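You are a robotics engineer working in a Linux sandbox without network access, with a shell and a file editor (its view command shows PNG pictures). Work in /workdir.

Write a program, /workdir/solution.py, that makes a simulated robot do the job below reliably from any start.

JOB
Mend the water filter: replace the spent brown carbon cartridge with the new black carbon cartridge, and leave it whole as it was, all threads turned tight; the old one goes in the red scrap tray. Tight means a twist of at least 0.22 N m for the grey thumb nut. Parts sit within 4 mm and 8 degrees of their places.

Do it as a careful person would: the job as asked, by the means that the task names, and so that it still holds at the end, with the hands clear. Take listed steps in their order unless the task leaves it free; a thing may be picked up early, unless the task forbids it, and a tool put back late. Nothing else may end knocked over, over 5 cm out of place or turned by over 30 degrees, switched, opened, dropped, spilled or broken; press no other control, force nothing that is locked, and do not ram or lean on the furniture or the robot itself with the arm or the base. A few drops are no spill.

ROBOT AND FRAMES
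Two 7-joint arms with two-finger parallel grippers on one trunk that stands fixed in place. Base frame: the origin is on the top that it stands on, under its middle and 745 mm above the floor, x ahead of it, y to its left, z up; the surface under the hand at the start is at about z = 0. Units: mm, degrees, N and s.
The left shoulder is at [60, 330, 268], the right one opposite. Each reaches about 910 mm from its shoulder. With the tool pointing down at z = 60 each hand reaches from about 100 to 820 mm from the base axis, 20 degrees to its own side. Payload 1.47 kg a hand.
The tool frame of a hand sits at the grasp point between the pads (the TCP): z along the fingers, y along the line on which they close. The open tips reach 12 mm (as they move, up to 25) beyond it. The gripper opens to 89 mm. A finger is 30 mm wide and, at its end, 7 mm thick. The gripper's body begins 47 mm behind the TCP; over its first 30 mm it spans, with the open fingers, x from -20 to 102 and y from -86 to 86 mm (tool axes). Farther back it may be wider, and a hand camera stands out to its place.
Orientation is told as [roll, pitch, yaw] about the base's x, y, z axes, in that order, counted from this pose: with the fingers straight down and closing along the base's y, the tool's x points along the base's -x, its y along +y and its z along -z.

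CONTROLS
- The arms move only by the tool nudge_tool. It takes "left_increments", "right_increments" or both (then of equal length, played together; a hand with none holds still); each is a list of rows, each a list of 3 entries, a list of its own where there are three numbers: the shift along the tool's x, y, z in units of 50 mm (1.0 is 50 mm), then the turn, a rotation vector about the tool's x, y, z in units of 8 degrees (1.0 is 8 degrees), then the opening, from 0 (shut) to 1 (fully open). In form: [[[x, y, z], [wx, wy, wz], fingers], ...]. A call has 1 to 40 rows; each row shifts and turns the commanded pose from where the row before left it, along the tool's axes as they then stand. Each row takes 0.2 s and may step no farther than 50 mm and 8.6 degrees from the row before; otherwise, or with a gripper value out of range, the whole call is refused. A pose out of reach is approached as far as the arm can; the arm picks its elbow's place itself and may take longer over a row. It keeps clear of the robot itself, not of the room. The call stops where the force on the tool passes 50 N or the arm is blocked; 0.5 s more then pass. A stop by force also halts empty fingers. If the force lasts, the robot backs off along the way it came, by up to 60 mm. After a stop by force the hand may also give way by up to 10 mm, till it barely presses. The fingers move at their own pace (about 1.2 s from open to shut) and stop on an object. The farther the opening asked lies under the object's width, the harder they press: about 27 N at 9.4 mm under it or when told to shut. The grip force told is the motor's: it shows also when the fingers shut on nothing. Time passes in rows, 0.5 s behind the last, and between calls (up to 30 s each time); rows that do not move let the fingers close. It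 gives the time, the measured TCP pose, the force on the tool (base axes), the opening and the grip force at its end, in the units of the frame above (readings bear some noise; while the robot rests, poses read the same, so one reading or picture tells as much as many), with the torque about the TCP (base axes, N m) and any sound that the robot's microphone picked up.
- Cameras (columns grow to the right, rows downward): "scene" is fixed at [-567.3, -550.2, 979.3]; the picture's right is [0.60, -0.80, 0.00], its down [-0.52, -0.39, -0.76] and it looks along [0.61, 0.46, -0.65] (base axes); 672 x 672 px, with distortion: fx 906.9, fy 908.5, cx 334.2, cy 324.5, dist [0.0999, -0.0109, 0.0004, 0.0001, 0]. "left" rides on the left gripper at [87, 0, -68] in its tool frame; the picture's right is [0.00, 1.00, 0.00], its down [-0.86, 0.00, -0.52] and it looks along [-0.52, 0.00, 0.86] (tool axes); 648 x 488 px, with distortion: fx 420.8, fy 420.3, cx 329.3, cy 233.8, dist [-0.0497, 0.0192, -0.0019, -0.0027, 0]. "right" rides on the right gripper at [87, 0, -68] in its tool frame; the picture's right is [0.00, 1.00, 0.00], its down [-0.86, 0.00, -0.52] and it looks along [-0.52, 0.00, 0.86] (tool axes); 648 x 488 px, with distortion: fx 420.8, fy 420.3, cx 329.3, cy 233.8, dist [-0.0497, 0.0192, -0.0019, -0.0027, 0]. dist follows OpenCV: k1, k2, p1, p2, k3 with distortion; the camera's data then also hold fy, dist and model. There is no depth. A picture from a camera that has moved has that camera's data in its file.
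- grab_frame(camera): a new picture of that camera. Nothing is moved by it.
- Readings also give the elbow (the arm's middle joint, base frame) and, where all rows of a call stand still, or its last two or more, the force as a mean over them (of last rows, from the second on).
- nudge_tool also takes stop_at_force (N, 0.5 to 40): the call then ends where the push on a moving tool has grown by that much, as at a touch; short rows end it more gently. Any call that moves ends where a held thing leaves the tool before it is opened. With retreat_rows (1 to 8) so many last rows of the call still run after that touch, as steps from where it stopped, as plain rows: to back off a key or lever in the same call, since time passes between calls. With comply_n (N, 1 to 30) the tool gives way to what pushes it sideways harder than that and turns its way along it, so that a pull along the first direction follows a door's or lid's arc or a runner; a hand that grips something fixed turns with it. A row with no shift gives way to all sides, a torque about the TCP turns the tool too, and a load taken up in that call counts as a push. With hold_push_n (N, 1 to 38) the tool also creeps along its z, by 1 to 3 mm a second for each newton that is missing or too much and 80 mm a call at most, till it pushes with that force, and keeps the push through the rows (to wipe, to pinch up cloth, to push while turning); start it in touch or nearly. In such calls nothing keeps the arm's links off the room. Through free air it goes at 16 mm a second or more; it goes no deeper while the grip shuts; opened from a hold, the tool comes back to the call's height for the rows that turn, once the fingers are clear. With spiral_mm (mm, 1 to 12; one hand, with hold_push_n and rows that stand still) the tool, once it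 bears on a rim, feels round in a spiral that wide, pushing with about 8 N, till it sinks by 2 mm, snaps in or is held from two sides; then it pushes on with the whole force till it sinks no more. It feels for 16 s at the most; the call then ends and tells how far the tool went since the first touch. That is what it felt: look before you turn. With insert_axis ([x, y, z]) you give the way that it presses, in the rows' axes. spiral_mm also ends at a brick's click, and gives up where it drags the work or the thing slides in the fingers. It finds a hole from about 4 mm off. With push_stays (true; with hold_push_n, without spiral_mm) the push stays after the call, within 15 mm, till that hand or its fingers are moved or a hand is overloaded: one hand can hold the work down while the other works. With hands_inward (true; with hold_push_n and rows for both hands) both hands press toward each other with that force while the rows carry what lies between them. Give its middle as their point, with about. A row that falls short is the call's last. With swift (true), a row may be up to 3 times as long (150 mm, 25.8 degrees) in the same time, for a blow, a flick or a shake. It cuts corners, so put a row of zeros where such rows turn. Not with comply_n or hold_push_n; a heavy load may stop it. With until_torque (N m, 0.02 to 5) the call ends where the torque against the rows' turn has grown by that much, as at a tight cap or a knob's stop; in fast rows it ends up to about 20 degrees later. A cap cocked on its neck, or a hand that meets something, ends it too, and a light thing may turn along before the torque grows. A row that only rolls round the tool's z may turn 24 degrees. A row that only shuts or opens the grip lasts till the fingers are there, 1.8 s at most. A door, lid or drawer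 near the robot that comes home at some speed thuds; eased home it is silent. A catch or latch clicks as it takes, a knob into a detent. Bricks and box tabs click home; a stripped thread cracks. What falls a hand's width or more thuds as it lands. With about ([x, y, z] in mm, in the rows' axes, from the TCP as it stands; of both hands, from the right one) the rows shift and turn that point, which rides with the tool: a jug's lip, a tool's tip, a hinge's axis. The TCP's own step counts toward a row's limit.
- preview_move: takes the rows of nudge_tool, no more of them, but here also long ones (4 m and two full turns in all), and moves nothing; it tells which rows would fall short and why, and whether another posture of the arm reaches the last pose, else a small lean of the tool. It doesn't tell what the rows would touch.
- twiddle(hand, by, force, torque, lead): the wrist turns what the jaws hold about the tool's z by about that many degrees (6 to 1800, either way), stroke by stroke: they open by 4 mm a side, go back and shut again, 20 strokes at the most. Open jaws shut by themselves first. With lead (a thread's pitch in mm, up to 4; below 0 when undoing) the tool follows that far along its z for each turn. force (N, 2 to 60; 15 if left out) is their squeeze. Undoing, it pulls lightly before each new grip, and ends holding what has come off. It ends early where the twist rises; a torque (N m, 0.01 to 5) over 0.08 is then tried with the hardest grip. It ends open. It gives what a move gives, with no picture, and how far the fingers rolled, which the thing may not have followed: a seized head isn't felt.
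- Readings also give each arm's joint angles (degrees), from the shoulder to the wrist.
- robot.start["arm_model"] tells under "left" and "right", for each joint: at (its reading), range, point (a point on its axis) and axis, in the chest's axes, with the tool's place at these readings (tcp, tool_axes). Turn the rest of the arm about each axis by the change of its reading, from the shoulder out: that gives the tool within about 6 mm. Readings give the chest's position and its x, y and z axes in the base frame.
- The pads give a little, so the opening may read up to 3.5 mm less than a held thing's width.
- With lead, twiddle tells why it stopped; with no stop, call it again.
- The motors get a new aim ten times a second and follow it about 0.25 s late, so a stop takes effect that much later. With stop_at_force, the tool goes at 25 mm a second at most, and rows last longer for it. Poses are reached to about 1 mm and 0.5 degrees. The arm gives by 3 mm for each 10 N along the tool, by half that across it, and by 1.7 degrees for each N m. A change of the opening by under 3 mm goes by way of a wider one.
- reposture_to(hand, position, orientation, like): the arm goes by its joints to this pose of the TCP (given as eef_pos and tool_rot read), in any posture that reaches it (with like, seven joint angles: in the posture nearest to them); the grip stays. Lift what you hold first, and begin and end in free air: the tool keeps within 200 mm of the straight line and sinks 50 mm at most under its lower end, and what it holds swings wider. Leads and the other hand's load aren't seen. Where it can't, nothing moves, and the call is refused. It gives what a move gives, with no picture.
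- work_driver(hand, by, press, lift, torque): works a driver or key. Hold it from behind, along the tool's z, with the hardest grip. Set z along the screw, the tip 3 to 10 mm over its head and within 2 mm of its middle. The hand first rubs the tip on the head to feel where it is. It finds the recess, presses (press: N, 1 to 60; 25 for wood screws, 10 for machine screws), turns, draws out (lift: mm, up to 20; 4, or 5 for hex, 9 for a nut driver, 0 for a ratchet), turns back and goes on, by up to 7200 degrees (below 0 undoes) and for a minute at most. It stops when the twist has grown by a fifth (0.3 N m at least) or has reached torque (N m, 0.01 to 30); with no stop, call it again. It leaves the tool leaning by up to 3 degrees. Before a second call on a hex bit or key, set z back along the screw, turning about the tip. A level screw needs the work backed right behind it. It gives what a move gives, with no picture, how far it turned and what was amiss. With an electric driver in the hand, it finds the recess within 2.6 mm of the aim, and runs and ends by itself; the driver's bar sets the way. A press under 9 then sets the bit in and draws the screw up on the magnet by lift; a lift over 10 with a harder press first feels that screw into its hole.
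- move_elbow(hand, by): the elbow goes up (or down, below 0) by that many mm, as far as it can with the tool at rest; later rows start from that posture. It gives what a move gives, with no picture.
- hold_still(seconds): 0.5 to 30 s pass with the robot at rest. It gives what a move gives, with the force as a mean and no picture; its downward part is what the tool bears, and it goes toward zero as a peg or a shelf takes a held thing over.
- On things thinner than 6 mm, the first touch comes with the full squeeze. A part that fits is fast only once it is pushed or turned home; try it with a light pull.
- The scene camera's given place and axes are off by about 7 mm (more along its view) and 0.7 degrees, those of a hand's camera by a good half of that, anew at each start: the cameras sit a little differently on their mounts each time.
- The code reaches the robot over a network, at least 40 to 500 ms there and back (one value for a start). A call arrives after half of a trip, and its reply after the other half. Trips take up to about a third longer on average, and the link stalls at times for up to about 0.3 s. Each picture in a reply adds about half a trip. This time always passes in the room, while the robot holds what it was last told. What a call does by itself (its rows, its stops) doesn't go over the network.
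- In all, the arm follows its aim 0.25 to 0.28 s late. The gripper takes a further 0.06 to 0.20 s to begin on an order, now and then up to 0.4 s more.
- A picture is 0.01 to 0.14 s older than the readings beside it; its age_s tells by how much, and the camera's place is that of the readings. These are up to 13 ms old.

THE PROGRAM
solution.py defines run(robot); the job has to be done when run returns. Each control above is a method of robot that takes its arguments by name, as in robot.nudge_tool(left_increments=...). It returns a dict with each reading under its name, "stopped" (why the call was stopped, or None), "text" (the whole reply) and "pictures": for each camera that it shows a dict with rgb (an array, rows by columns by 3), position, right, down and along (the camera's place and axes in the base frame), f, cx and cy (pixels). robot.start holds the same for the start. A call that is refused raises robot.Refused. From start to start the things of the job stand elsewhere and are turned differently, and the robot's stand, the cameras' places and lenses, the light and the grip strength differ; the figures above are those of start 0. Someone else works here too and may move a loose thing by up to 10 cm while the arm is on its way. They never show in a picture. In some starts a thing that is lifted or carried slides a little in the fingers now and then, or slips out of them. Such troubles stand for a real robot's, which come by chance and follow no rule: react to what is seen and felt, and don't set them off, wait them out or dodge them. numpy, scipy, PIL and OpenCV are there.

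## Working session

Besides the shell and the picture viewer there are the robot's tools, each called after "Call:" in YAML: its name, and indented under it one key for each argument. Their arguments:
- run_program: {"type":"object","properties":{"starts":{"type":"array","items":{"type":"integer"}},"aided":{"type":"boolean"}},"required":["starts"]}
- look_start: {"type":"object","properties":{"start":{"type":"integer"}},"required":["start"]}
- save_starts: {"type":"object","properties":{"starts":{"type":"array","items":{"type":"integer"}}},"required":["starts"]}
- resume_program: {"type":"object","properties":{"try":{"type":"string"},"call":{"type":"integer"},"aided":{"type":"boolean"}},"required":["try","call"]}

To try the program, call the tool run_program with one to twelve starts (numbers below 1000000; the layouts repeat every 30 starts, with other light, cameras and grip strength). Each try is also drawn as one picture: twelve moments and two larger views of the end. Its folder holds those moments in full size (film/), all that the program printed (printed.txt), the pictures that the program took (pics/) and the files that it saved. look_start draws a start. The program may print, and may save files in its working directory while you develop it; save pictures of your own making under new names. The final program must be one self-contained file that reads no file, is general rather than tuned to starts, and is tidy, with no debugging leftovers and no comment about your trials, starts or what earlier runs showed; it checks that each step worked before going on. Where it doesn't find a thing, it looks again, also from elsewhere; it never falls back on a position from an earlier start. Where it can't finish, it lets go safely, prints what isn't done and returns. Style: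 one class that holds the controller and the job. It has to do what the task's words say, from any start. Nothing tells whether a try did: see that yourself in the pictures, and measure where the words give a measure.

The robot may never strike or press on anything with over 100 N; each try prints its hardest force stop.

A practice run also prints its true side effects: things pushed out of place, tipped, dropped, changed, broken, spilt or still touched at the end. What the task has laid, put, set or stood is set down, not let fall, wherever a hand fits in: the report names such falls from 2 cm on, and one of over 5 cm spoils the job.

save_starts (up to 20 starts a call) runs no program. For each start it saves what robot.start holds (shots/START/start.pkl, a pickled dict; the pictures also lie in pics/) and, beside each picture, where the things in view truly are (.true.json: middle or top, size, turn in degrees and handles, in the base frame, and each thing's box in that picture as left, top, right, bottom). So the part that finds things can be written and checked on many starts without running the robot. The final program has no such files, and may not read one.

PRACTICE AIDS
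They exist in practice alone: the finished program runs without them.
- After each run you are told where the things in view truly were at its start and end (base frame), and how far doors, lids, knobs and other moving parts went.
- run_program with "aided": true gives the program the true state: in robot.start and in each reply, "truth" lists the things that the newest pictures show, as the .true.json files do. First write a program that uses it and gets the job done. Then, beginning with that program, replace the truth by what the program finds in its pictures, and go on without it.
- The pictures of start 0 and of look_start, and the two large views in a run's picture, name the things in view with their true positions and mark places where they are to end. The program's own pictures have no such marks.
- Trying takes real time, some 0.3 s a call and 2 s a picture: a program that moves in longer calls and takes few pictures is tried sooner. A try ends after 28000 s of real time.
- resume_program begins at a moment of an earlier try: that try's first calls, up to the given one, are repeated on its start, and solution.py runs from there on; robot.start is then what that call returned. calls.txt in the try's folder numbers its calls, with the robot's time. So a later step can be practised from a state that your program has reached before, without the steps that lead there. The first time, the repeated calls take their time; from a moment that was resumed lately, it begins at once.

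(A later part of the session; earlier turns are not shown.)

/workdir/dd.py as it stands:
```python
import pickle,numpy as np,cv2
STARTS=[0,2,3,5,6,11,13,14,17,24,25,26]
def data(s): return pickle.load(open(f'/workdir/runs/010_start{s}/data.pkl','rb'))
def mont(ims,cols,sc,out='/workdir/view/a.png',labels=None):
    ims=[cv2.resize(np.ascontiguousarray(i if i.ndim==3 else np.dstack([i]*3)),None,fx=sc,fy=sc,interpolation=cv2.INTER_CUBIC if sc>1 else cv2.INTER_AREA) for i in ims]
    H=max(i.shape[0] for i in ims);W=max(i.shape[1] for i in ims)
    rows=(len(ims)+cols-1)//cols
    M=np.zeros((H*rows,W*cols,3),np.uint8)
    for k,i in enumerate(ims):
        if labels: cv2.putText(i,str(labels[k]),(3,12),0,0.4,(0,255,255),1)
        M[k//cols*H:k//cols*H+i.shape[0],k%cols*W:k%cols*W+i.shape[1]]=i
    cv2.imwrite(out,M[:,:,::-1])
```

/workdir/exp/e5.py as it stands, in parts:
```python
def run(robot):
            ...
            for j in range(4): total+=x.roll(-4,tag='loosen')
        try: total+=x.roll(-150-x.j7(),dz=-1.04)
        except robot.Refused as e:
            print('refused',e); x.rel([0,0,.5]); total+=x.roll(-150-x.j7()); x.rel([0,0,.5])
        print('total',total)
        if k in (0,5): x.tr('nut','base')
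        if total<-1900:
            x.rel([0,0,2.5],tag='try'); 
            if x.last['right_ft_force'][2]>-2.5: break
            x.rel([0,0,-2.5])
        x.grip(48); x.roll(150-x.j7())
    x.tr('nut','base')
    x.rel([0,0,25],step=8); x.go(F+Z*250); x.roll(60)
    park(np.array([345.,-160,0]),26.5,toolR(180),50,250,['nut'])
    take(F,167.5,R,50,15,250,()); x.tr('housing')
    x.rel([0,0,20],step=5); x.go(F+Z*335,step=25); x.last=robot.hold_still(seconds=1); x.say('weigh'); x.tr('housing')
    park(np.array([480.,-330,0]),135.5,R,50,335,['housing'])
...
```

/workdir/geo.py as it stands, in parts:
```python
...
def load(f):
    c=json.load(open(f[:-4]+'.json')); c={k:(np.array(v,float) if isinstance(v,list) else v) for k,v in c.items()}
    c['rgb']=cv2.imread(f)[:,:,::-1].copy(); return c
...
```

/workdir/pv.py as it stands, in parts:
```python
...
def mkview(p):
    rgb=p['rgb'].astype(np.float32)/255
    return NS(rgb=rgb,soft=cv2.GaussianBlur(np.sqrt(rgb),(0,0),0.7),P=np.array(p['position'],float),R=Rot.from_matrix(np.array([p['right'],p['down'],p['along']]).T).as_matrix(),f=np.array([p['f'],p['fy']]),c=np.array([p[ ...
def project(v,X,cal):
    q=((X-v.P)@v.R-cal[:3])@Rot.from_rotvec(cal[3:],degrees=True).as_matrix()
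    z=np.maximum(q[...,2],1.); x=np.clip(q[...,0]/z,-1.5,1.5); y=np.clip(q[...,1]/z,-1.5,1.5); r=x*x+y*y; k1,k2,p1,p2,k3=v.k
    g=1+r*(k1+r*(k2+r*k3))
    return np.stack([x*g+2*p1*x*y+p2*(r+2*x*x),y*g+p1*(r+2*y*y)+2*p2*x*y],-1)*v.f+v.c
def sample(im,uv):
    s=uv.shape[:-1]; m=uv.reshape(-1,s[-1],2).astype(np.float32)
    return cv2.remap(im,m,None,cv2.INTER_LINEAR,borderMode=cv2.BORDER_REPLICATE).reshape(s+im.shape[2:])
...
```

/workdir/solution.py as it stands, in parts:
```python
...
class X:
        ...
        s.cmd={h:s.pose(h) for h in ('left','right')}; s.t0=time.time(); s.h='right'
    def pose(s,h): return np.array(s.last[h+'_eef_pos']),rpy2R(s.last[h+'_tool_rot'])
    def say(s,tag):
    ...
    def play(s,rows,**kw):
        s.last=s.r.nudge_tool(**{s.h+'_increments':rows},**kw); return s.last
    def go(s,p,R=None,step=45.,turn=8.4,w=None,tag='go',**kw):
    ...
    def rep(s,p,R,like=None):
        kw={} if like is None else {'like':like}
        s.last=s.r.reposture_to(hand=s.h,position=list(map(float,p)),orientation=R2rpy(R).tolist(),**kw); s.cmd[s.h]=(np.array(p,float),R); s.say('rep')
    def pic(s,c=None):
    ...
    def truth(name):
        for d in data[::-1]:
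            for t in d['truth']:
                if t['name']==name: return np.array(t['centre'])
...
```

View /workdir/view/a.png

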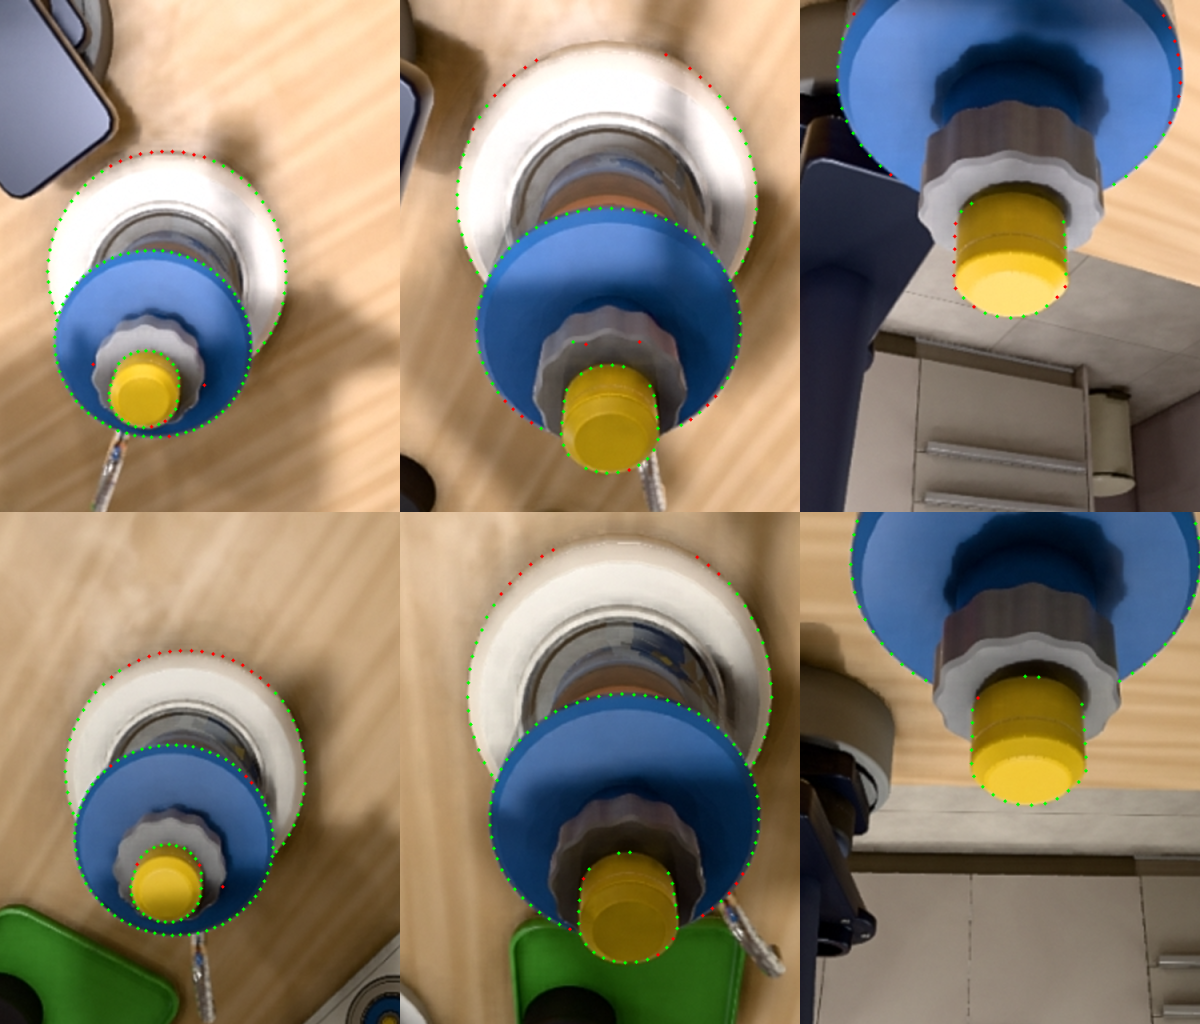

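```bash
cd /workdir; cat > t2.py <<'E'
from pv import *
import pickle
C=pickle.load(open('cal.pkl','rb'))
CELL=4.;X0,Y0=-160,-600
gx,gy=np.meshgrid(np.arange(X0,600,CELL),np.arange(Y0,600,CELL),indexing='ij'); G=np.dstack([gx,gy,0*gx])
def hsv(v): return cv2.split(cv2.cvtColor(cv2.GaussianBlur(v.rgb,(0,0),0.8),cv2.COLOR_RGB2HSV))
def wood(v):
    h,s,val=hsv(v); m=(h>18)&(h<40)&(val>.15); ref=np.median(s[m&(s>.26)&(s<.6)])
    return (m&(s>.68*ref)&(s<.75)).astype(np.float32)
def tray(v):
    h,s,val=hsv(v); return ((((h<13)|(h>345))&(s>.5)|((h>75)&(h<150)&(s>.15)))&(val>.15)).astype(np.float32)
def disc(r): n=2*int(r/CELL)+1; return cv2.getStructuringElement(cv2.MORPH_ELLIPSE,(n,n))
ims=[]
for s in STARTS:
    d=data(s); T={t['name']:t for e in d for t in e['truth']}; cal=C[s][:6]; F=np.r_[C[s][6:],0]
    vs=[mkview(e['pic']) for e in d]
    W=np.zeros(gx.shape,np.uint8); Tr=W.copy()
    for v in vs[:3]:
        uv=project(v,G,cal); ins=(uv>1).all(2)&(uv<[646,486]).all(2)
        W|=ins&(sample(wood(v),uv)>.5); Tr|=ins&(sample(tray(v),uv)>.5)
    N=T['new black carbon cartridge']['centre']
    raw=W.copy()
    Tr=cv2.morphologyEx(Tr,cv2.MORPH_OPEN,disc(10))
    free=cv2.morphologyEx(W|Tr,cv2.MORPH_OPEN,disc(8))
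    free|=(np.hypot(gx-F[0],gy-F[1])<80)|(np.hypot(gx-N[0],gy-N[1])<38)
    free=cv2.morphologyEx(free,cv2.MORPH_CLOSE,disc(14))
    im=np.dstack([free*120+raw*100,free*120+Tr*100,free*60]).astype(np.uint8)
    ims.append(im[::-1,::-1])
    # spout
    prof=np.array([(65,z) for z in range(60,101,8)]+[(r,108) for r in range(70,100,4)],float)
    az=np.radians(np.arange(0,360,3)); P=F+np.stack([np.cos(az)[:,None]*prof[:,0],np.sin(az)[:,None]*prof[:,0],np.ones_like(az)[:,None]*prof[:,1]],-1)
    sc=[]
    for v in vs[:8]:
        g=np.hypot(*[np.linalg.norm(cv2.Sobel(v.soft,-1,a,1-a),axis=2) for a in (0,1)]); g=cv2.GaussianBlur(np.minimum(g,.4),(0,0),2)
        uv=project(v,P,cal); ins=(uv>1).all(2)&(uv<[646,486]).all(2)
        sc.append(np.where(ins,sample(g,uv),np.nan))
    sc=np.nanmean(np.nanmedian(sc,0),1); k=sc.argmax(); o=np.abs((np.degrees(az-az[k])+180)%360-180)>20
    print(s,'spout',(np.degrees(az[k])+180)%360-180,T['water filter base']['yaw']+55,round(sc[k],2),round(sc[o].max(),2))
mont(ims,4,1.2,labels=STARTS)
E
python3 t2.py 2>&1 | grep -v -i warn
```

```text
0 spout -54.0 -53.0 0.35 0.3
2 spout -15.0 -15.0 0.36 0.14
3 spout -54.0 -53.0 0.35 0.14
5 spout -102.0 -102.0 0.34 0.18
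6 spout -51.0 -51.0 0.36 0.16
11 spout -24.0 -24.0 0.34 0.2
13 spout -69.0 -70.0 0.34 0.16
14 spout -99.0 -98.0 0.35 0.15
17 spout -6.0 -8.0 0.33 0.19
24 spout -39.0 -40.0 0.35 0.19
25 spout -54.0 -55.0 0.34 0.2
26 spout 15.0 16.0 0.33 0.16
```

View /workdir/view/a.png

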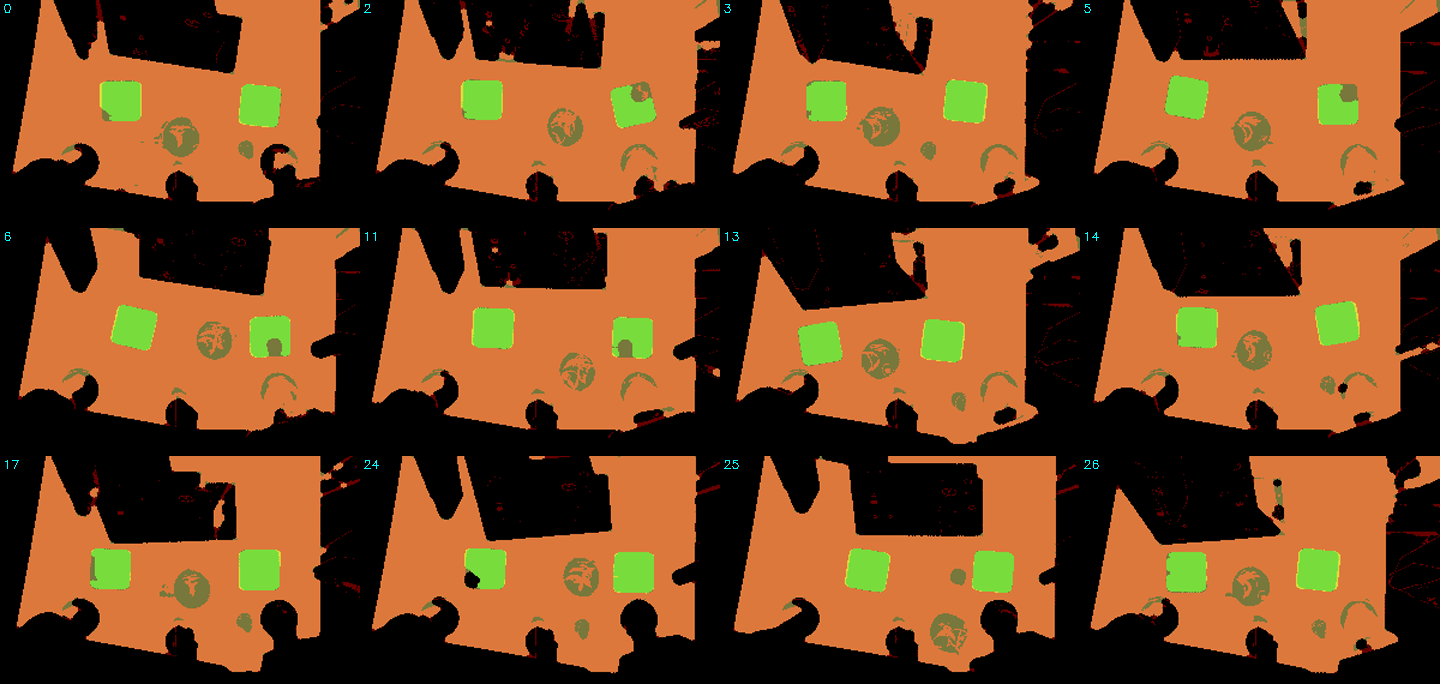

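```bash
cd /workdir; python3 - <<'E'
from pv import *
def hsv(v): return cv2.split(cv2.cvtColor(cv2.GaussianBlur(v.rgb,(0,0),0.8),cv2.COLOR_RGB2HSV))
ims=[]
for s in (13,26):
    for k in (0,1):
        p=data(s)[k]['pic']; h,sat,val=hsv(mkview(p)); ims+=[p['rgb'],cv2.applyColorMap(np.uint8(np.clip(sat/.6,0,1)*255),cv2.COLORMAP_JET)[:,:,::-1]]
mont(ims,4,.55)
E
```

```text
(no output)
```

View /workdir/view/a.png

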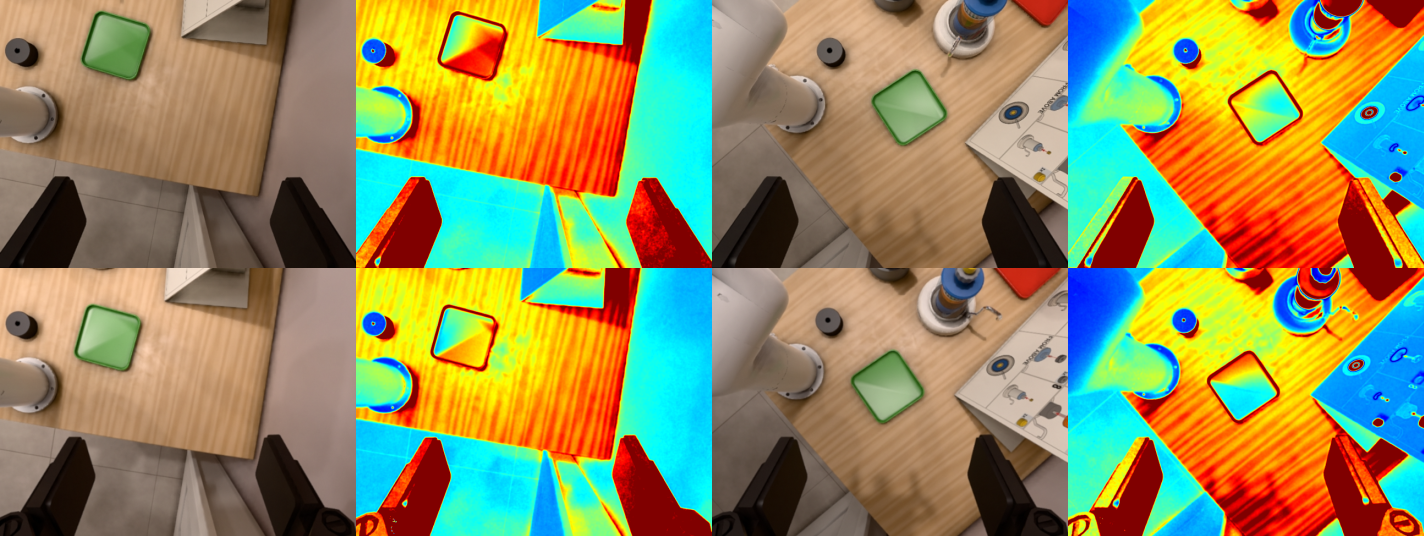

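```bash
cd /workdir; cat > main.py <<'E'
"""Mend the water filter: take it apart, change the carbon cartridge and build it up again.

The right arm does the work and sees with its own camera; the left arm waits aside.
Lengths are in mm and angles in degrees. A pose of the hand is the array
[x, y, z, heading, lean]: the heading is the direction in which its camera stands out,
and the lean tips the hand over toward that side.
"""
from types import SimpleNamespace

import cv2
import numpy as np
from scipy.optimize import least_squares
from scipy.spatial.transform import Rotation

UP = np.array([0.0, 0.0, 1.0])
RISE = np.array([0.0, 0.0, 1.0, 0.0, 0.0])
LEVEL_HAND = np.diag([-1.0, 1.0, -1.0])
SHOULDERS = {"right": np.array([60.0, -330.0]), "left": np.array([60.0, 330.0])}
SHOULDER = SHOULDERS["right"]
LEFT_REST = np.array([265.0, 560.0, 430.0, -30.0, 0.0])
SURVEY = [np.array(pose, float) for pose in
          ([367, -339, 420, 100, -31], [270, -225, 420, 140, -31], [279, 93, 420, 170, -31])]
FULL_OPENING = 89.0

CELL = 4.0
CORNER = np.array([-200.0, -680.0])
GRID = CORNER + CELL * np.stack(np.meshgrid(np.arange(210), np.arange(350), indexing="ij"), -1)
UNSEEN_HEIGHT = 270.0
NO_WAY = 2000.0
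MARGINS = (8, 14, 22, 32)

ROD_TOP = 181.0
PITCH = 1.25
THREAD_TURN = 2160.0
TIGHT = 0.30
TRAY_FLOOR = 4.0
LEAN = 35.0
BASE = ("white", [(65.3, 1.0), (65.3, 8.0), (63.9, 25.6)])


def part(label, colour, rings, height, width, seat, grasp, lean=0.0):
    """A round part. rings: (radius, height) of its coloured outline; width: where it is gripped;
    seat: the height of its underside on the filter; grasp: the TCP's height over its underside."""
    return SimpleNamespace(label=label, colour=colour, rings=rings, radius=max(r for r, _ in rings),
                           height=height, width=width, seat=seat, grasp=grasp, lean=lean)


def drum(height):
    return [(27.2, 0.0), (28.0, 0.8), (28.0, height - 0.8), (27.2, height)]


PARTS = {
    "blue": part("blue cartridge", "blue", drum(30), 30, 56, 32, 36.0, LEAN),
    "old": part("brown cartridge", "brown", drum(30), 30, 56, 62, 36.0, LEAN),
    "new": part("black cartridge", "black", drum(30), 30, 56, 62, 36.0, LEAN),
    "spacer": part("orange spacer", "orange", drum(12), 12, 56, 92, 29.0, LEAN),
    "pleated": part("white cartridge", "white", drum(30), 30, 56, 104, 36.0, LEAN),
    "housing": part("housing", "blue", [(37.4, 105), (37.4, 106.8), (36, 108.6)], 124, 30, 32, 136.0),
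    "nut": part("thumb nut", "grey", [(18.5, 0), (18.5, 13), (17.5, 14)], 14, 38, 156, 27.5),
    "cap": part("end cap", "yellow", [(11, 0), (11, 12.7), (8, 16)], 16, 22, 172, 28.0),
}
COVERS = ["cap", "nut", "housing", "pleated", "spacer"]


def toward(heading):
    angle = np.radians(heading)
    return np.stack([np.cos(angle), np.sin(angle), np.zeros_like(angle)], -1)


def bearing(vector):
    return np.degrees(np.arctan2(vector[1], vector[0]))


def wrapped(angle):
    return (angle + 180.0) % 360.0 - 180.0


def ramp(value, low, high):
    return np.clip((value - low) / (high - low), 0.0, 1.0)


def turned(rotation_vector):
    return Rotation.from_rotvec(rotation_vector, degrees=True).as_matrix()


def hand_axes(pose):
    return turned([0, 0, pose[3]]) @ turned([0, pose[4], 0]) @ np.diag([1.0, -1.0, -1.0])


def disc(radius):
    size = 2 * int(round(radius / CELL)) + 1
    return cv2.getStructuringElement(cv2.MORPH_ELLIPSE, (size, size))


def within(centre, radius):
    return np.linalg.norm(GRID - centre[:2], axis=-1) <= radius


def lookup(chart, points):
    cells = np.clip(np.rint((points[..., :2] - CORNER) / CELL).astype(int), 0, np.array(chart.shape) - 1)
    return chart[cells[..., 0], cells[..., 1]]


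def sample(image, pixels):
    chart = pixels.reshape(-1, pixels.shape[-2], 2).astype(np.float32)
    values = cv2.remap(image, chart, None, cv2.INTER_LINEAR, borderMode=cv2.BORDER_REPLICATE)
    return values.reshape(pixels.shape[:-1] + image.shape[2:])


class FilterRepair:
    """The controller and the job. A step that fails for good raises RuntimeError;
    a part that leaves the fingers raises LookupError, and is then found and taken again."""

    def __init__(self, robot):
        self.robot = robot
        self.reading = robot.start
        self.pose = self.measured_pose()
        self.opening = FULL_OPENING
        self.mount = np.zeros(6)
        self.ground = np.zeros(GRID.shape[:2], np.float32)
        self.axis = None
        self.spout = None
        self.tray = None
        self.stack = ["blue", "old"] + COVERS[::-1]
        self.lying = {}
        self.held = None

    # ---------------------------------------------------------------- moving

    def measured(self, hand="right"):
        turn = Rotation.from_euler("xyz", self.reading[hand + "_tool_rot"], degrees=True)
        return np.array(self.reading[hand + "_eef_pos"], float), turn.as_matrix() @ LEVEL_HAND

    def measured_pose(self):
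        point, axes = self.measured()
        outward = bearing(point[:2] - SHOULDER)
        heading = outward + wrapped(bearing(axes[:, 1]) + 90.0 - outward)
        return np.r_[point, heading, np.degrees(np.arcsin(-axes[2, 0]))]

    def force(self):
        return np.array(self.reading["right_ft_force"], float)

    def width(self):
        return self.reading["right_gripper_width"]

    def row(self, axes, shift, next_axes):
        turn = Rotation.from_matrix(axes.T @ next_axes).as_rotvec(degrees=True)
        return [(axes.T @ shift / 50.0).tolist(), (turn / 8.0).tolist(), self.opening / FULL_OPENING]

    def still(self, count=1):
        return [[[0, 0, 0], [0, 0, 0], self.opening / FULL_OPENING]] * count

    def rows(self, poses, pace, turn):
        rows, last = [], self.pose
        for pose in poses:
            change = pose - last
            count = int(max(np.linalg.norm(change[:3]) / pace, np.linalg.norm(change[3:]) / turn)) + 1
            axes = [hand_axes(last + change * k / count) for k in range(count + 1)]
            rows += [self.row(axes[k], change[:3] / count, axes[k + 1]) for k in range(count)]
            last = pose
        return rows

    def play(self, rows, **options):
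        for first in range(0, len(rows), 40):
            self.reading = self.robot.nudge_tool(right_increments=rows[first:first + 40], **options)
            if self.reading["stopped"]:
                break

    def move(self, *poses, pace=30.0, turn=8.0, **options):
        """Go through the poses; tells whether the hand got to the last one."""
        changed = np.any(np.abs(np.array(poses) - self.pose) > 1e-6, axis=0)
        self.play(self.rows(poses, pace, turn), **options)
        actual = self.measured_pose()
        astray = np.abs(actual - poses[-1]) > (5, 5, 5, 4, 4)
        arrived = not (self.reading["stopped"] or astray.any())
        self.pose = np.array(poses[-1]) if arrived else np.where(changed | astray, actual, poses[-1])
        self.check_hold()
        return arrived

    def check_hold(self):
        if self.held and self.width() < PARTS[self.held.name].width - 6:
            name, self.held = self.held.name, None
            self.lying[name] = np.r_[self.pose[:2], 0.0]
            raise LookupError(f"the {PARTS[name].label} slipped out of the fingers")

    def trim(self):
        """Take out what the measured pose lacks of the wanted one."""
        for _ in range(3):
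            point, axes = self.measured()
            shift, wanted = self.pose[:3] - point, hand_axes(self.pose)
            angle = np.degrees(Rotation.from_matrix(axes.T @ wanted).magnitude())
            if np.abs(shift).max() < 0.5 and angle < 0.8:
                return
            if angle > 8 or np.linalg.norm(shift) > 20:
                raise RuntimeError("the arm does not follow")
            self.play([self.row(axes, 0.8 * shift, wanted if angle >= 0.8 else axes)])
            self.check_hold()

    def fingers(self, opening):
        self.opening = min(opening, FULL_OPENING)
        self.play(self.still())

    def reachable(self, poses):
        every = len(poses) // 14 + 1
        rows = self.rows(poses[:-2:every] + poses[-2:], 150.0, 45.0)
        return "every row is in reach" in self.robot.preview_move(right_increments=rows[:40])["text"]

    def reposture(self, hand, pose):
        side = 1.0 if hand == "right" else -1.0
        outward = bearing(pose[:2] - SHOULDERS[hand])
        angles = Rotation.from_matrix(hand_axes(pose) @ LEVEL_HAND).as_euler("xyz", degrees=True)
        like = [side * outward, -20, 0, 110, 0, 90, side * (outward - pose[3])]
        self.reading = self.robot.reposture_to(hand=hand, position=pose[:3].tolist(),
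                                               orientation=angles.tolist(), like=[float(a) for a in like])
        if np.linalg.norm(self.measured(hand)[0] - pose[:3]) > 8:
            raise RuntimeError(f"the {hand} arm did not get to its place")
        if hand == "right":
            self.pose = pose.copy()

    def make_room(self):
        """Draw both hands in, swing the left arm aside and raise the right one over the table."""
        rows = {}
        for hand, shoulder in SHOULDERS.items():
            point, axes = self.measured(hand)
            out = point[:2] - shoulder
            goal = np.r_[shoulder + out * min(1.0, 340.0 / np.linalg.norm(out)), 430.0]
            rows[hand + "_increments"] = [self.row(axes, (goal - point) / 8, axes)] * 8
        self.reading = self.robot.nudge_tool(**rows)
        self.reposture("left", LEFT_REST)
        self.reposture("right", SURVEY[0])

    # ---------------------------------------------------------------- keeping clear

    def relief(self, without=None):
        """The height of whatever stands on each cell of the table."""
        chart = self.ground.copy()
        chart[(np.abs(GRID[..., 0] + 16) < 96) & (np.abs(GRID[..., 1]) < 30)] = 108
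        posts = [(np.zeros(2), 50, 108), (np.zeros(2), 22, NO_WAY), (SHOULDER, 64, 16), (SHOULDER, 50, NO_WAY),
                 (SHOULDERS["left"], 70, NO_WAY), (LEFT_REST, 110, NO_WAY)]
        if self.axis is not None:
            posts.append((self.axis, 67, 36))
            if without not in self.stack:
                posts.append((self.axis, 6, ROD_TOP))
                posts += [(self.axis, PARTS[n].radius + 2, PARTS[n].seat + PARTS[n].height) for n in self.stack]
            if self.spout is None:
                posts.append((self.axis, 105, 114))
            else:
                posts += [(self.axis + r * toward(self.spout), 6, 114) for r in range(60, 104, 6)]
        posts += [(place, PARTS[n].radius + 2, place[2] + PARTS[n].height)
                  for n, place in self.lying.items() if n != without]
        for centre, radius, height in posts:
            chart = np.maximum(chart, np.float32(height) * within(centre, radius))
        return chart

    @staticmethod
    def hand_shape(opening):
        """Points on the fingers, the gripper's body, its camera and the wrist, in the tool frame."""
        half, tip = opening / 2, np.interp(opening, (22, 38, 56, 66, 75, 89), (25, 24, 21.6, 19.4, 17, 12))
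        knuckle = min(half + 42, 86)
        finger = [(half, tip), (half + 8, tip), (half + 12, tip - 20), (half + 22, tip - 38), (knuckle, tip - 42)]
        points = [(x, side * y, z) for x in (-15, 0, 15) for side in (-1, 1) for y, z in finger]
        points += [(x, y, z) for x in (-20, 0, 20) for y in np.linspace(-knuckle, knuckle, 9) for z in (-47, -77)]
        points += [(x, y, z) for x, z in ((40, -80), (60, -76), (80, -58), (103, -58), (112, -80), (105, -105))
                   for y in (-20, 0, 20)]
        ring = toward(np.arange(0.0, 360.0, 24.0))
        rear = [radius * ring + z * UP for radius, z in
                ((42, -82), (50, -110), (50, -140), (50, -175), (50, -210), (50, -250), (50, -290))]
        return np.vstack([points] + rear)

    def body(self, pose, shape):
        """The shape at a pose, with the wrist's side link and the underside of a held part."""
        axes = hand_axes(pose)
        wrist = pose[:3] - 247 * axes[:, 2]
        ring = toward(np.arange(0.0, 360.0, 30.0))
        points = [pose[:3] + shape @ axes.T, wrist + 76 * toward(bearing(SHOULDER - wrist[:2])) + 50 * (ring - UP)]
        if self.held:
            radius = PARTS[self.held.name].radius
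            foot = np.vstack([radius * ring, radius / 2 * ring[::2], np.zeros(3)])
            points.append(pose[:3] + axes @ self.held.foot + foot @ (axes @ self.held.axes).T)
        return np.vstack(points)

    @staticmethod
    def strain(pose):
        """How awkward a pose is for the arm; above 1 it is not tried."""
        wrist = pose[:2] - 247 * hand_axes(pose)[:2, 2] - SHOULDER
        twist = abs(wrapped(pose[3] - bearing(wrist)))
        reach = np.linalg.norm(wrist)
        return max(twist / 135.0, 1 - (reach - 190) / 70, 1 - (690 - reach) / 120)

    @staticmethod
    def grasp_pose(name, place, heading):
        spec = PARTS[name]
        return np.r_[place + spec.grasp * UP + (3.0 if spec.lean else 0.0) * toward(heading), heading, spec.lean]

    def charts(self, without=None):
        relief = self.relief(without)
        relief[relief <= 12] = 0
        return [cv2.dilate(relief, disc(margin)) for margin in MARGINS]

    def headings(self, name, place, charts):
        """(merit, heading) of the ways in which the hand can come down on a part at a place, best first."""
        shape = self.hand_shape(PARTS[name].width + 18)
        ways = []
        for heading in bearing(place[:2] - SHOULDER) + np.arange(-150.0, 151.0, 10.0):
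            pose = self.grasp_pose(name, place, heading)
            strain = self.strain(pose)
            if strain <= 1:
                points = self.body(pose, shape)
                room = 0
                for margin, chart in zip(MARGINS, charts):
                    below = lookup(chart, points)
                    if np.any((below > 0) & (points[:, 2] < below + margin / 2)):
                        break
                    room = margin
                if room:
                    ways.append((room - 16 * strain ** 2, heading))
        return sorted(ways, reverse=True)

    def route(self, goal, chart, timing):
        """A way to the goal that keeps off the shoulder and is only as high as it has to be."""
        def outward(pose):
            out = pose[:2] - SHOULDER
            return np.r_[SHOULDER + out * max(1.0, 190.0 / np.linalg.norm(out)), pose[2:]]

        def leg(first, last):
            change = last - first
            count = int(max(np.linalg.norm(change[:2]) / 14, np.linalg.norm(change[3:]) / 3.5)) + 1
            return [first + change * np.r_[[s] * 3, [s ** timing] * 2] for s in np.arange(1, count + 1) / count]

        if np.linalg.norm(goal[:2] - self.pose[:2]) < 40 and abs(goal[4] - self.pose[4]) < 5:
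            way = leg(self.pose, goal)
        else:
            across = [outward(pose) for pose in leg(outward(self.pose), outward(goal))]
            way = leg(self.pose, outward(self.pose)) + across + leg(outward(goal), goal)
        way = np.array([self.pose] + way)
        shape = np.vstack([self.hand_shape(self.opening), self.hand_shape(self.width())])
        need = []
        for pose in way:
            points = self.body(pose, shape)
            need.append(pose[2] + np.max(lookup(chart, points) + 12 - points[:, 2]))
        need[0], need[-1] = max(need[0], self.pose[2]), max(need[-1], goal[2])
        need = np.minimum(np.maximum.accumulate(need), np.maximum.accumulate(need[::-1])[::-1])
        apart = np.abs(np.subtract.outer(np.arange(len(way)), np.arange(len(way))))
        way[:, 2] = np.max(need - 14 * np.maximum(apart - 2, 0), axis=1)
        if way[:, 2].max() > 480:
            return None
        climb = [way[0]] * 2 if way[0, 2] > self.pose[2] + 2 else []
        return climb + list(way[2:-1:2]) + [way[-1]] * (2 if way[-1, 2] > goal[2] + 2 else 1) + [goal]

    def travel(self, goal, then=None):
        """Go to the goal if the arm can get there, and from there to the pose then."""
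        relief = self.relief()
        for margin, timing in ((20, 1.0), (20, 0.5), (20, 2.0), (8, 1.0)):
            way = self.route(goal, cv2.dilate(relief, disc(margin)), timing)
            if way and self.reachable(way + ([] if then is None else [then])):
                return self.move(*way, pace=42.0, turn=8.4)
        return False

    def hover(self, name, place, height, without=None):
        """Bring the hand to a height over its grasp of a part at a place."""
        ways = self.headings(name, place, self.charts(without))
        tried = []
        for _, heading in ways:
            if len(tried) < 6 and all(abs(heading - other) > 15 for other in tried):
                tried.append(heading)
                grasp = self.grasp_pose(name, place, heading)
                if self.travel(grasp + height * RISE, then=grasp):
                    return True
        return False

    def parking_places(self, name):
        """Free places for a part, out of the way of the work that is still to come, best first."""
        spec = PARTS[name]
        held, self.held = self.held, None
        sites = [("old", self.axis + PARTS["old"].seat * UP, "blue"), ("old", self.tray, None)]
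        if "new" in self.lying:
            sites.append(("new", self.lying["new"], "new"))
        kept = [np.zeros((1, 3))]
        for other, place, without in sites:
            for _, heading in self.headings(other, place, self.charts(without))[:1]:
                kept.append(self.body(self.grasp_pose(other, place, heading), self.hand_shape(74)))
        kept = np.vstack(kept)
        kept = kept[kept[:, 2] < spec.height + 20, :2]
        charts = self.charts()
        bare = cv2.distanceTransform((self.relief() == 0).astype(np.uint8), cv2.DIST_L2, 5) * CELL - spec.radius
        spots = GRID[::4, ::4][(bare[::4, ::4] > 10) & (GRID[::4, ::4, 0] > 70)]
        gaps = np.linalg.norm(spots[:, None] - kept, axis=2).min(axis=1) - spec.radius
        merits = (np.minimum(lookup(bare, spots), 36) + np.minimum(gaps, 36)
                  - 0.08 * np.linalg.norm(spots - self.axis[:2], axis=1))
        ranked = []
        for index in np.argsort(-merits)[:200:2]:
            place = np.r_[spots[index], 0.0]
            ranked += [(merits[index] + merit, place) for merit, _ in self.headings(name, place, charts)[:1]]
        self.held = held
        places = []
        for _, place in sorted(ranked, key=lambda entry: -entry[0]):
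            if all(np.linalg.norm(place - other) > 60 for other in places):
                places.append(place)
        return places[:5]

    # ---------------------------------------------------------------- seeing

    def photo(self):
        self.play(self.still())
        self.check_hold()
        return self.developed(self.robot.grab_frame(camera="right")["pictures"]["right"])

    @staticmethod
    def developed(picture):
        rgb = picture["rgb"].astype(np.float32) / 255
        axes = np.array([picture["right"], picture["down"], picture["along"]], float).T
        return SimpleNamespace(
            soft=cv2.GaussianBlur(np.sqrt(rgb), (0, 0), 0.7),
            hsv=cv2.split(cv2.cvtColor(cv2.GaussianBlur(rgb, (0, 0), 0.9), cv2.COLOR_RGB2HSV)),
            place=np.array(picture["position"], float), axes=Rotation.from_matrix(axes).as_matrix(),
            focal=np.array([picture["f"], picture["fy"]]), centre=np.array([picture["cx"], picture["cy"]]),
            lens=np.array(picture["dist"], float), size=np.array(rgb.shape[1::-1]), colours={})

    def project(self, view, points, mount=None):
        """Pixels of points; mount is the shift and turn by which the camera sits off its given place."""
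        mount = self.mount if mount is None else mount
        local = ((points - view.place) @ view.axes - mount[:3]) @ turned(mount[3:])
        x, y = (np.clip(local[..., k] / np.maximum(local[..., 2], 1.0), -1.5, 1.5) for k in (0, 1))
        k1, k2, p1, p2, k3 = view.lens
        r2 = x * x + y * y
        gain = 1 + r2 * (k1 + r2 * (k2 + r2 * k3))
        bent = [x * gain + 2 * p1 * x * y + p2 * (r2 + 2 * x * x), y * gain + p1 * (r2 + 2 * y * y) + 2 * p2 * x * y]
        return np.stack(bent, -1) * view.focal + view.centre

    @staticmethod
    def in_picture(view, pixels):
        return np.all((pixels > 3) & (pixels < view.size - 4), axis=-1)

    @staticmethod
    def colour(view, name):
        """How well each pixel matches a colour, from 0 to 1."""
        if name not in view.colours:
            hue, sat, value = view.hsv
            warm = ramp(hue, 12, 18) * ramp(hue, 44, 38)
            plain = sat[(warm > 0.5) & (sat > 0.26) & (sat < 0.6) & (value > 0.15)]
            wood = float(np.median(plain)) if plain.size else 0.38
            match = {
                "wood": lambda: warm * ramp(sat, 0.6 * wood, 0.76 * wood) * ramp(value, 0.1, 0.18),
                "red": lambda: ramp(np.abs(wrapped(hue - 3)), 14, 10) * ramp(sat, 0.35, 0.5) * ramp(value, 0.1, 0.18),
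                "green": lambda: ramp(np.abs(hue - 110), 45, 35) * ramp(sat, 0.08, 0.16) * ramp(value, 0.08, 0.14),
                "yellow": lambda: ramp(hue, 35, 39) * ramp(hue, 68, 60) * ramp(sat, 0.3, 0.42),
                "blue": lambda: ramp(hue, 180, 195) * ramp(hue, 245, 232) * ramp(sat, 0.12, 0.25),
                "white": lambda: ramp(sat, 0.9 * wood, 0.5 * wood) * ramp(value, 0.25, 0.4),
                "grey": lambda: ramp(sat, 0.95 * wood, 0.6 * wood) * ramp(value, 0.08, 0.16),
                "black": lambda: np.maximum(ramp(value, 0.28, 0.16), ramp(sat, 0.28, 0.18) * ramp(value, 0.6, 0.48)),
                "orange": lambda: warm * ramp(sat, wood + 0.12, wood + 0.35) * ramp(value, 0.2, 0.45),
                "brown": lambda: warm * ramp(sat, wood + 0.05, wood + 0.3) * ramp(value, 0.7, 0.45),
                "any": lambda: np.zeros_like(hue),
            }[name]()
            view.colours[name] = match.astype(np.float32)
        return view.colours[name]

    def cover(self, view, colour, points):
        """The share of a colour at each point, and 0 outside the picture."""
        pixels = self.project(view, points)
        return sample(self.colour(view, colour), pixels) * self.in_picture(view, pixels)

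    def outline(self, view, rings, origin, axes, mount, count=64):
        """Points of a round body (in its own frame) along its outline, and the outline's outward normals."""
        circle = toward(np.arange(0.0, 360.0, 3.0))
        points = np.vstack([radius * circle + height * UP for radius, height in rings])
        pixels = self.project(view, origin + points @ axes.T, mount)
        hull = cv2.convexHull(pixels.astype(np.float32), returnPoints=False).ravel()
        hull = np.r_[hull, hull[0]]
        steps = np.diff(pixels[hull], axis=0)
        lengths = np.linalg.norm(steps, axis=1) + 1e-9
        arc = np.r_[0, np.cumsum(lengths)]
        at = (np.arange(count) + 0.5) * arc[-1] / count
        side = np.searchsorted(arc, at) - 1
        share = ((at - arc[side]) / lengths[side])[:, None]
        normals = steps[side][:, ::-1] * (1, -1) / lengths[side, None]
        return points[hull[side]] * (1 - share) + points[hull[side + 1]] * share, normals

    def edges(self, view, colour, pixels, normals, span):
        """The best edge within span pixels along each normal, and whether there is one."""
        along = np.arange(-span - 2, span + 2.01, 0.5)
        lines = pixels[:, None] + along[:, None] * normals[:, None]
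        shades, along = sample(view.soft, lines), along[4:-4]
        slope = np.linalg.norm(shades[:, 2:] - shades[:, :-2], axis=2)[:, 3:-3]
        merit = slope * np.exp(-0.5 * (along / span) ** 2)
        if colour != "any":
            match = sample(self.colour(view, colour), lines)
            merit *= np.clip(match[:, :-8] - match[:, 8:], 0, 1) + 0.15 * match[:, :-8]
        merit = merit[:, 1:-1] * (slope[:, 1:-1] >= np.maximum(slope[:, 2:], slope[:, :-2]))
        line, best = np.arange(len(pixels)), np.argmax(merit, axis=1)
        before, peak, after = (slope[line, best + k] for k in range(3))
        offset = along[best + 1] + 0.25 * (before - after) / np.minimum(before - 2 * peak + after, -1e-6)
        return pixels + offset[:, None] * normals, (merit[line, best] > 0.004) & self.in_picture(view, pixels)

    def fit(self, views, sections, model, spread, spans=(5.0, 2.5, 1.2, 0.8)):
        """Fit outlines to edges. model(x) gives the body's origin, its axes and the camera's mount;
        spread is how far each x may be from 0. Returns x and the share of each outline that lies on an edge."""
        def misses(x):
            origin, axes, mount = model(x)
            return [np.sum((self.project(view, origin + points @ axes.T, mount) - found) * normals, axis=1)
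                    for view, points, normals, found in matches]

        x = np.zeros(len(spread))
        for span in spans:
            origin, axes, mount = model(x)
            matches, shown, scale = [], [], 0.6
            for view in views:
                for colour, rings in sections:
                    points, normals = self.outline(view, rings, origin, axes, mount)
                    placed = origin + points @ axes.T
                    pixels = self.project(view, placed, mount)
                    reach = max(3, round(span * view.focal[0] / np.linalg.norm(placed.mean(axis=0) - view.place)))
                    found, good = self.edges(view, colour, pixels, normals, reach)
                    matches.append((view, points[good], normals[good], found[good]))
                    shown.append(max(self.in_picture(view, pixels).sum(), len(pixels) / 2))
                    scale = max(scale, reach / 5)
            x = least_squares(lambda x: np.concatenate(misses(x) + [x / spread]), x,
                              loss="cauchy", f_scale=scale, max_nfev=12).x
        support = np.array([np.sum(np.abs(miss) < 1.5) for miss in misses(x)]) / shown
        return x, support.reshape(len(views), -1)

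    def contrast(self, view, sections, places):
        """How much more a body at each place would have its colour inside its outline than around it."""
        away = (places - view.place) * (1, 1, 0)
        away /= np.linalg.norm(away, axis=1, keepdims=True) + 1e-9
        frames = np.stack([away, np.cross(UP, away), np.broadcast_to(UP, away.shape)], axis=1)
        far = toward(np.linspace(-90.0, 90.0, 7))
        total = 0
        for colour, rings in sections:
            radius, low, high = max(r for r, _ in rings), rings[0][1], rings[-1][1]
            inner = np.vstack([0.8 * radius * far + (high - 1) * UP, -0.85 * radius * far + (low + 2) * UP])
            outer = np.vstack([(radius + 4) * far + (high + 2) * UP, -(radius + 4) * far + (low - 2) * UP])
            inside, around = (self.cover(view, colour, places[:, None] + ring @ frames) for ring in (inner, outer))
            total = total + inside.mean(axis=1) - around.mean(axis=1)
        return total / len(sections)

    def locate(self, view, sections, guess, radius, spans=(5.0, 2.5, 1.2, 0.8)):
        """Where a body stands upright within a radius of a guess; None if the picture doesn't show it."""
        steps = np.arange(-radius, radius + 1.0, 2.0 if radius < 60 else 4.0)
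        places = guess + np.stack(np.meshgrid(steps, steps, [0.0]), -1).reshape(-1, 3)
        places = places[self.in_picture(view, self.project(view, places + sections[0][1][-1][1] * UP))]
        if not len(places):
            return None
        scores = np.concatenate([self.contrast(view, sections, places[k:k + 20000])
                                 for k in range(0, len(places), 20000)])
        best, best_merit = None, 0.0
        for _ in range(3):
            start, score = places[np.argmax(scores)], scores.max()
            if score < 0.2:
                break
            scores[np.linalg.norm(places - start, axis=1) < 10] = 0
            x, support = self.fit([view], sections, lambda x: (start + np.r_[x, 0], np.eye(3), self.mount),
                                  np.array([5.0, 5.0]), spans)
            if support.mean() > 0.4 and support.mean() + score > max(best_merit, 0.9):
                best, best_merit = start + np.r_[x, 0], support.mean() + score
        return best

    @staticmethod
    def section(name, lift=0.0):
        return PARTS[name].colour, [(radius, height + lift) for radius, height in PARTS[name].rings]

    def filter_sections(self):
        """The outlines by which the filter is known, as far as it is built up."""
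        names = [name for name in ("cap", "housing") if name in self.stack] or self.stack[-1:]
        return [self.section(name, PARTS[name].seat) for name in names] + [BASE]

    def bare_rod(self):
        top = PARTS[self.stack[-1]]
        return "any", [(4.0, top.seat + top.height), (4.0, ROD_TOP)]

    def find_filter(self, view, radius=130):
        axis = self.locate(view, self.filter_sections(), self.axis, radius)
        if axis is not None and "nut" not in self.stack:
            x, _ = self.fit([view], [BASE, self.bare_rod()], lambda x: (axis + np.r_[x, 0], np.eye(3), self.mount),
                            np.array([2.0, 2.0]), (2.0, 1.2, 0.8))
            axis = axis + np.r_[x, 0]
        return axis

    def find_part(self, view, name, guess, radius):
        place = self.locate(view, [self.section(name)], guess, radius)
        if place is not None and name not in self.stack:
            floor = TRAY_FLOOR if 0 < lookup(self.ground, place) <= 12 else 0.0
            if floor != guess[2]:
                place = self.locate(view, [self.section(name)], np.r_[place[:2], floor], 12)
        return place

    def tray_in(self, view, colour):
        """The corners of the tray of that colour, if the picture shows all of it."""
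        mask = self.cover(view, colour, np.dstack([GRID, np.full(GRID.shape[:2], 10.0)])) > 0.5
        mask = cv2.morphologyEx(mask.astype(np.uint8), cv2.MORPH_CLOSE, disc(8))
        for contour in cv2.findContours(mask, cv2.RETR_EXTERNAL, cv2.CHAIN_APPROX_SIMPLE)[0]:
            box = cv2.minAreaRect(contour)
            if all(abs(side * CELL - 128) < 14 for side in box[1]):
                return CORNER + CELL * cv2.boxPoints(box)[:, ::-1]
        return None

    def find_tray(self, view):
        corners = self.tray_in(view, "red")
        return None if corners is None else np.r_[corners.mean(axis=0), TRAY_FLOOR]

    def find_spout(self, views):
        """The direction of the spout: where its bend lies on edges in all views."""
        directions = np.arange(-180.0, 180.0, 3.0)
        bend = np.array([(65, z) for z in range(60, 101, 8)] + [(r, 108) for r in range(70, 100, 4)], float)
        points = self.axis + toward(directions)[:, None] * bend[:, :1] + bend[:, 1:] * UP
        strength = []
        for view in views:
            slope = np.hypot(*(np.linalg.norm(cv2.Sobel(view.soft, -1, k, 1 - k), axis=2) for k in (0, 1)))
            pixels = self.project(view, points)
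            slope = sample(cv2.GaussianBlur(np.minimum(slope, 0.4), (0, 0), 2), pixels)
            strength.append(np.where(self.in_picture(view, pixels), slope, 0.15))
        strength = np.median(strength, axis=0)
        return directions[np.argmax(strength.mean(axis=1) + np.percentile(strength, 20, axis=1))]

    def chart_ground(self, views):
        """Bare wood is free, trays are low, the leaflet ahead rises from its front edge, the rest is tall."""
        table = np.dstack([GRID, np.zeros(GRID.shape[:2])])
        free, trays = np.zeros((2,) + GRID.shape[:2], np.uint8)
        for view in views:
            free |= self.cover(view, "wood", table) > 0.5
            for colour in ("red", "green"):
                patch = (self.cover(view, colour, table + 10 * UP) > 0.5).astype(np.uint8)
                for contour in cv2.findContours(patch, cv2.RETR_EXTERNAL, cv2.CHAIN_APPROX_SIMPLE)[0]:
                    if 3000 < cv2.contourArea(contour) * CELL ** 2 < 22000:
                        cv2.fillConvexPoly(trays, cv2.convexHull(contour), 1)
        free = cv2.morphologyEx(free | trays, cv2.MORPH_OPEN, disc(8))
        for place, radius in [(self.axis, 80)] + [(p, PARTS[n].radius + 14) for n, p in self.lying.items()]:
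            free |= within(place, radius)
        free = cv2.morphologyEx(free, cv2.MORPH_CLOSE, disc(14))
        _, labels, sizes, _ = cv2.connectedComponentsWithStats(1 - free)
        blocked = (free == 0) & (sizes[labels, cv2.CC_STAT_AREA] * CELL ** 2 > 8000)
        behind = np.cumsum(np.cumsum(blocked & (GRID[..., 0] > 280), axis=0) > 0, axis=0) * CELL
        ground = np.where(blocked, UNSEEN_HEIGHT, 12.0 * trays)
        ground[within(SHOULDER, 100) & blocked] = 16
        self.ground = np.where(behind > 0, np.minimum(40 + 3 * behind, UNSEEN_HEIGHT), ground).astype(np.float32)

    def look_over(self, place, height, skip=0):
        """Bring the upright hand to where its camera looks down on a place; skip passes over the first choices."""
        shape = self.hand_shape(FULL_OPENING)
        chart = cv2.dilate(self.relief(), disc(20))
        outward = bearing(place[:2] - SHOULDER)
        choices = []
        for heading in outward + np.arange(-90.0, 91.0, 30.0):
            for back in (0.0, 45.0, 90.0, 135.0):
                pose = np.r_[place[:2] + back * toward(heading)[:2], height + back / 2, heading, 0.0]
                points = self.body(pose, shape)
                extra = max(0.0, np.max(lookup(chart, points) + 12 - points[:, 2]))
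                if self.strain(pose) < 0.8 and extra < 150:
                    choices.append((back + extra + 0.2 * abs(heading - self.pose[3]), pose + extra * RISE))
                    break
        choices.sort(key=lambda choice: choice[0])
        return any(self.travel(pose) for _, pose in choices[skip:skip + 3])

    def search(self, finder, place, height, label):
        """Look for a thing: first where it should be, then from farther off, then over the whole table."""
        approaches = [lambda: self.look_over(place, height), lambda: self.look_over(place, height + 90, skip=2)]
        approaches += [lambda pose=pose: self.travel(pose) for pose in SURVEY]
        for approach in approaches:
            if not self.held:
                self.opening = FULL_OPENING
            found = finder(self.photo()) if approach() else None
            if found is not None:
                return found
        raise RuntimeError(f"the {label} is not to be found")

    def sight_filter(self):
        self.axis = self.search(self.find_filter, self.axis, 250.0, "filter")

    def sight_part(self, name):
        guess = self.lying.pop(name)
        self.lying[name] = self.search(lambda view: self.find_part(view, name, guess, 300), guess,
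                                       PARTS[name].height + 150.0, PARTS[name].label)

    def survey(self):
        views = [self.photo() for pose in SURVEY if self.move(pose, pace=45.0, turn=8.4)]
        middle = np.array([180.0, -60.0, 0.0])
        lid = [self.section("housing", PARTS["housing"].seat)]
        sightings = (self.locate(view, lid, middle, 300) for view in views[::-1])
        self.axis = next((axis for axis in sightings if axis is not None), None)
        if self.axis is None:
            self.axis = self.search(lambda view: self.locate(view, lid, middle, 300), middle, 330.0, "filter")
        self.chart_ground(views)
        close_views = self.calibrate()
        self.spout = self.find_spout(views + close_views)
        self.chart_ground(views)
        trays = [tray for tray in map(self.find_tray, views) if tray is not None]
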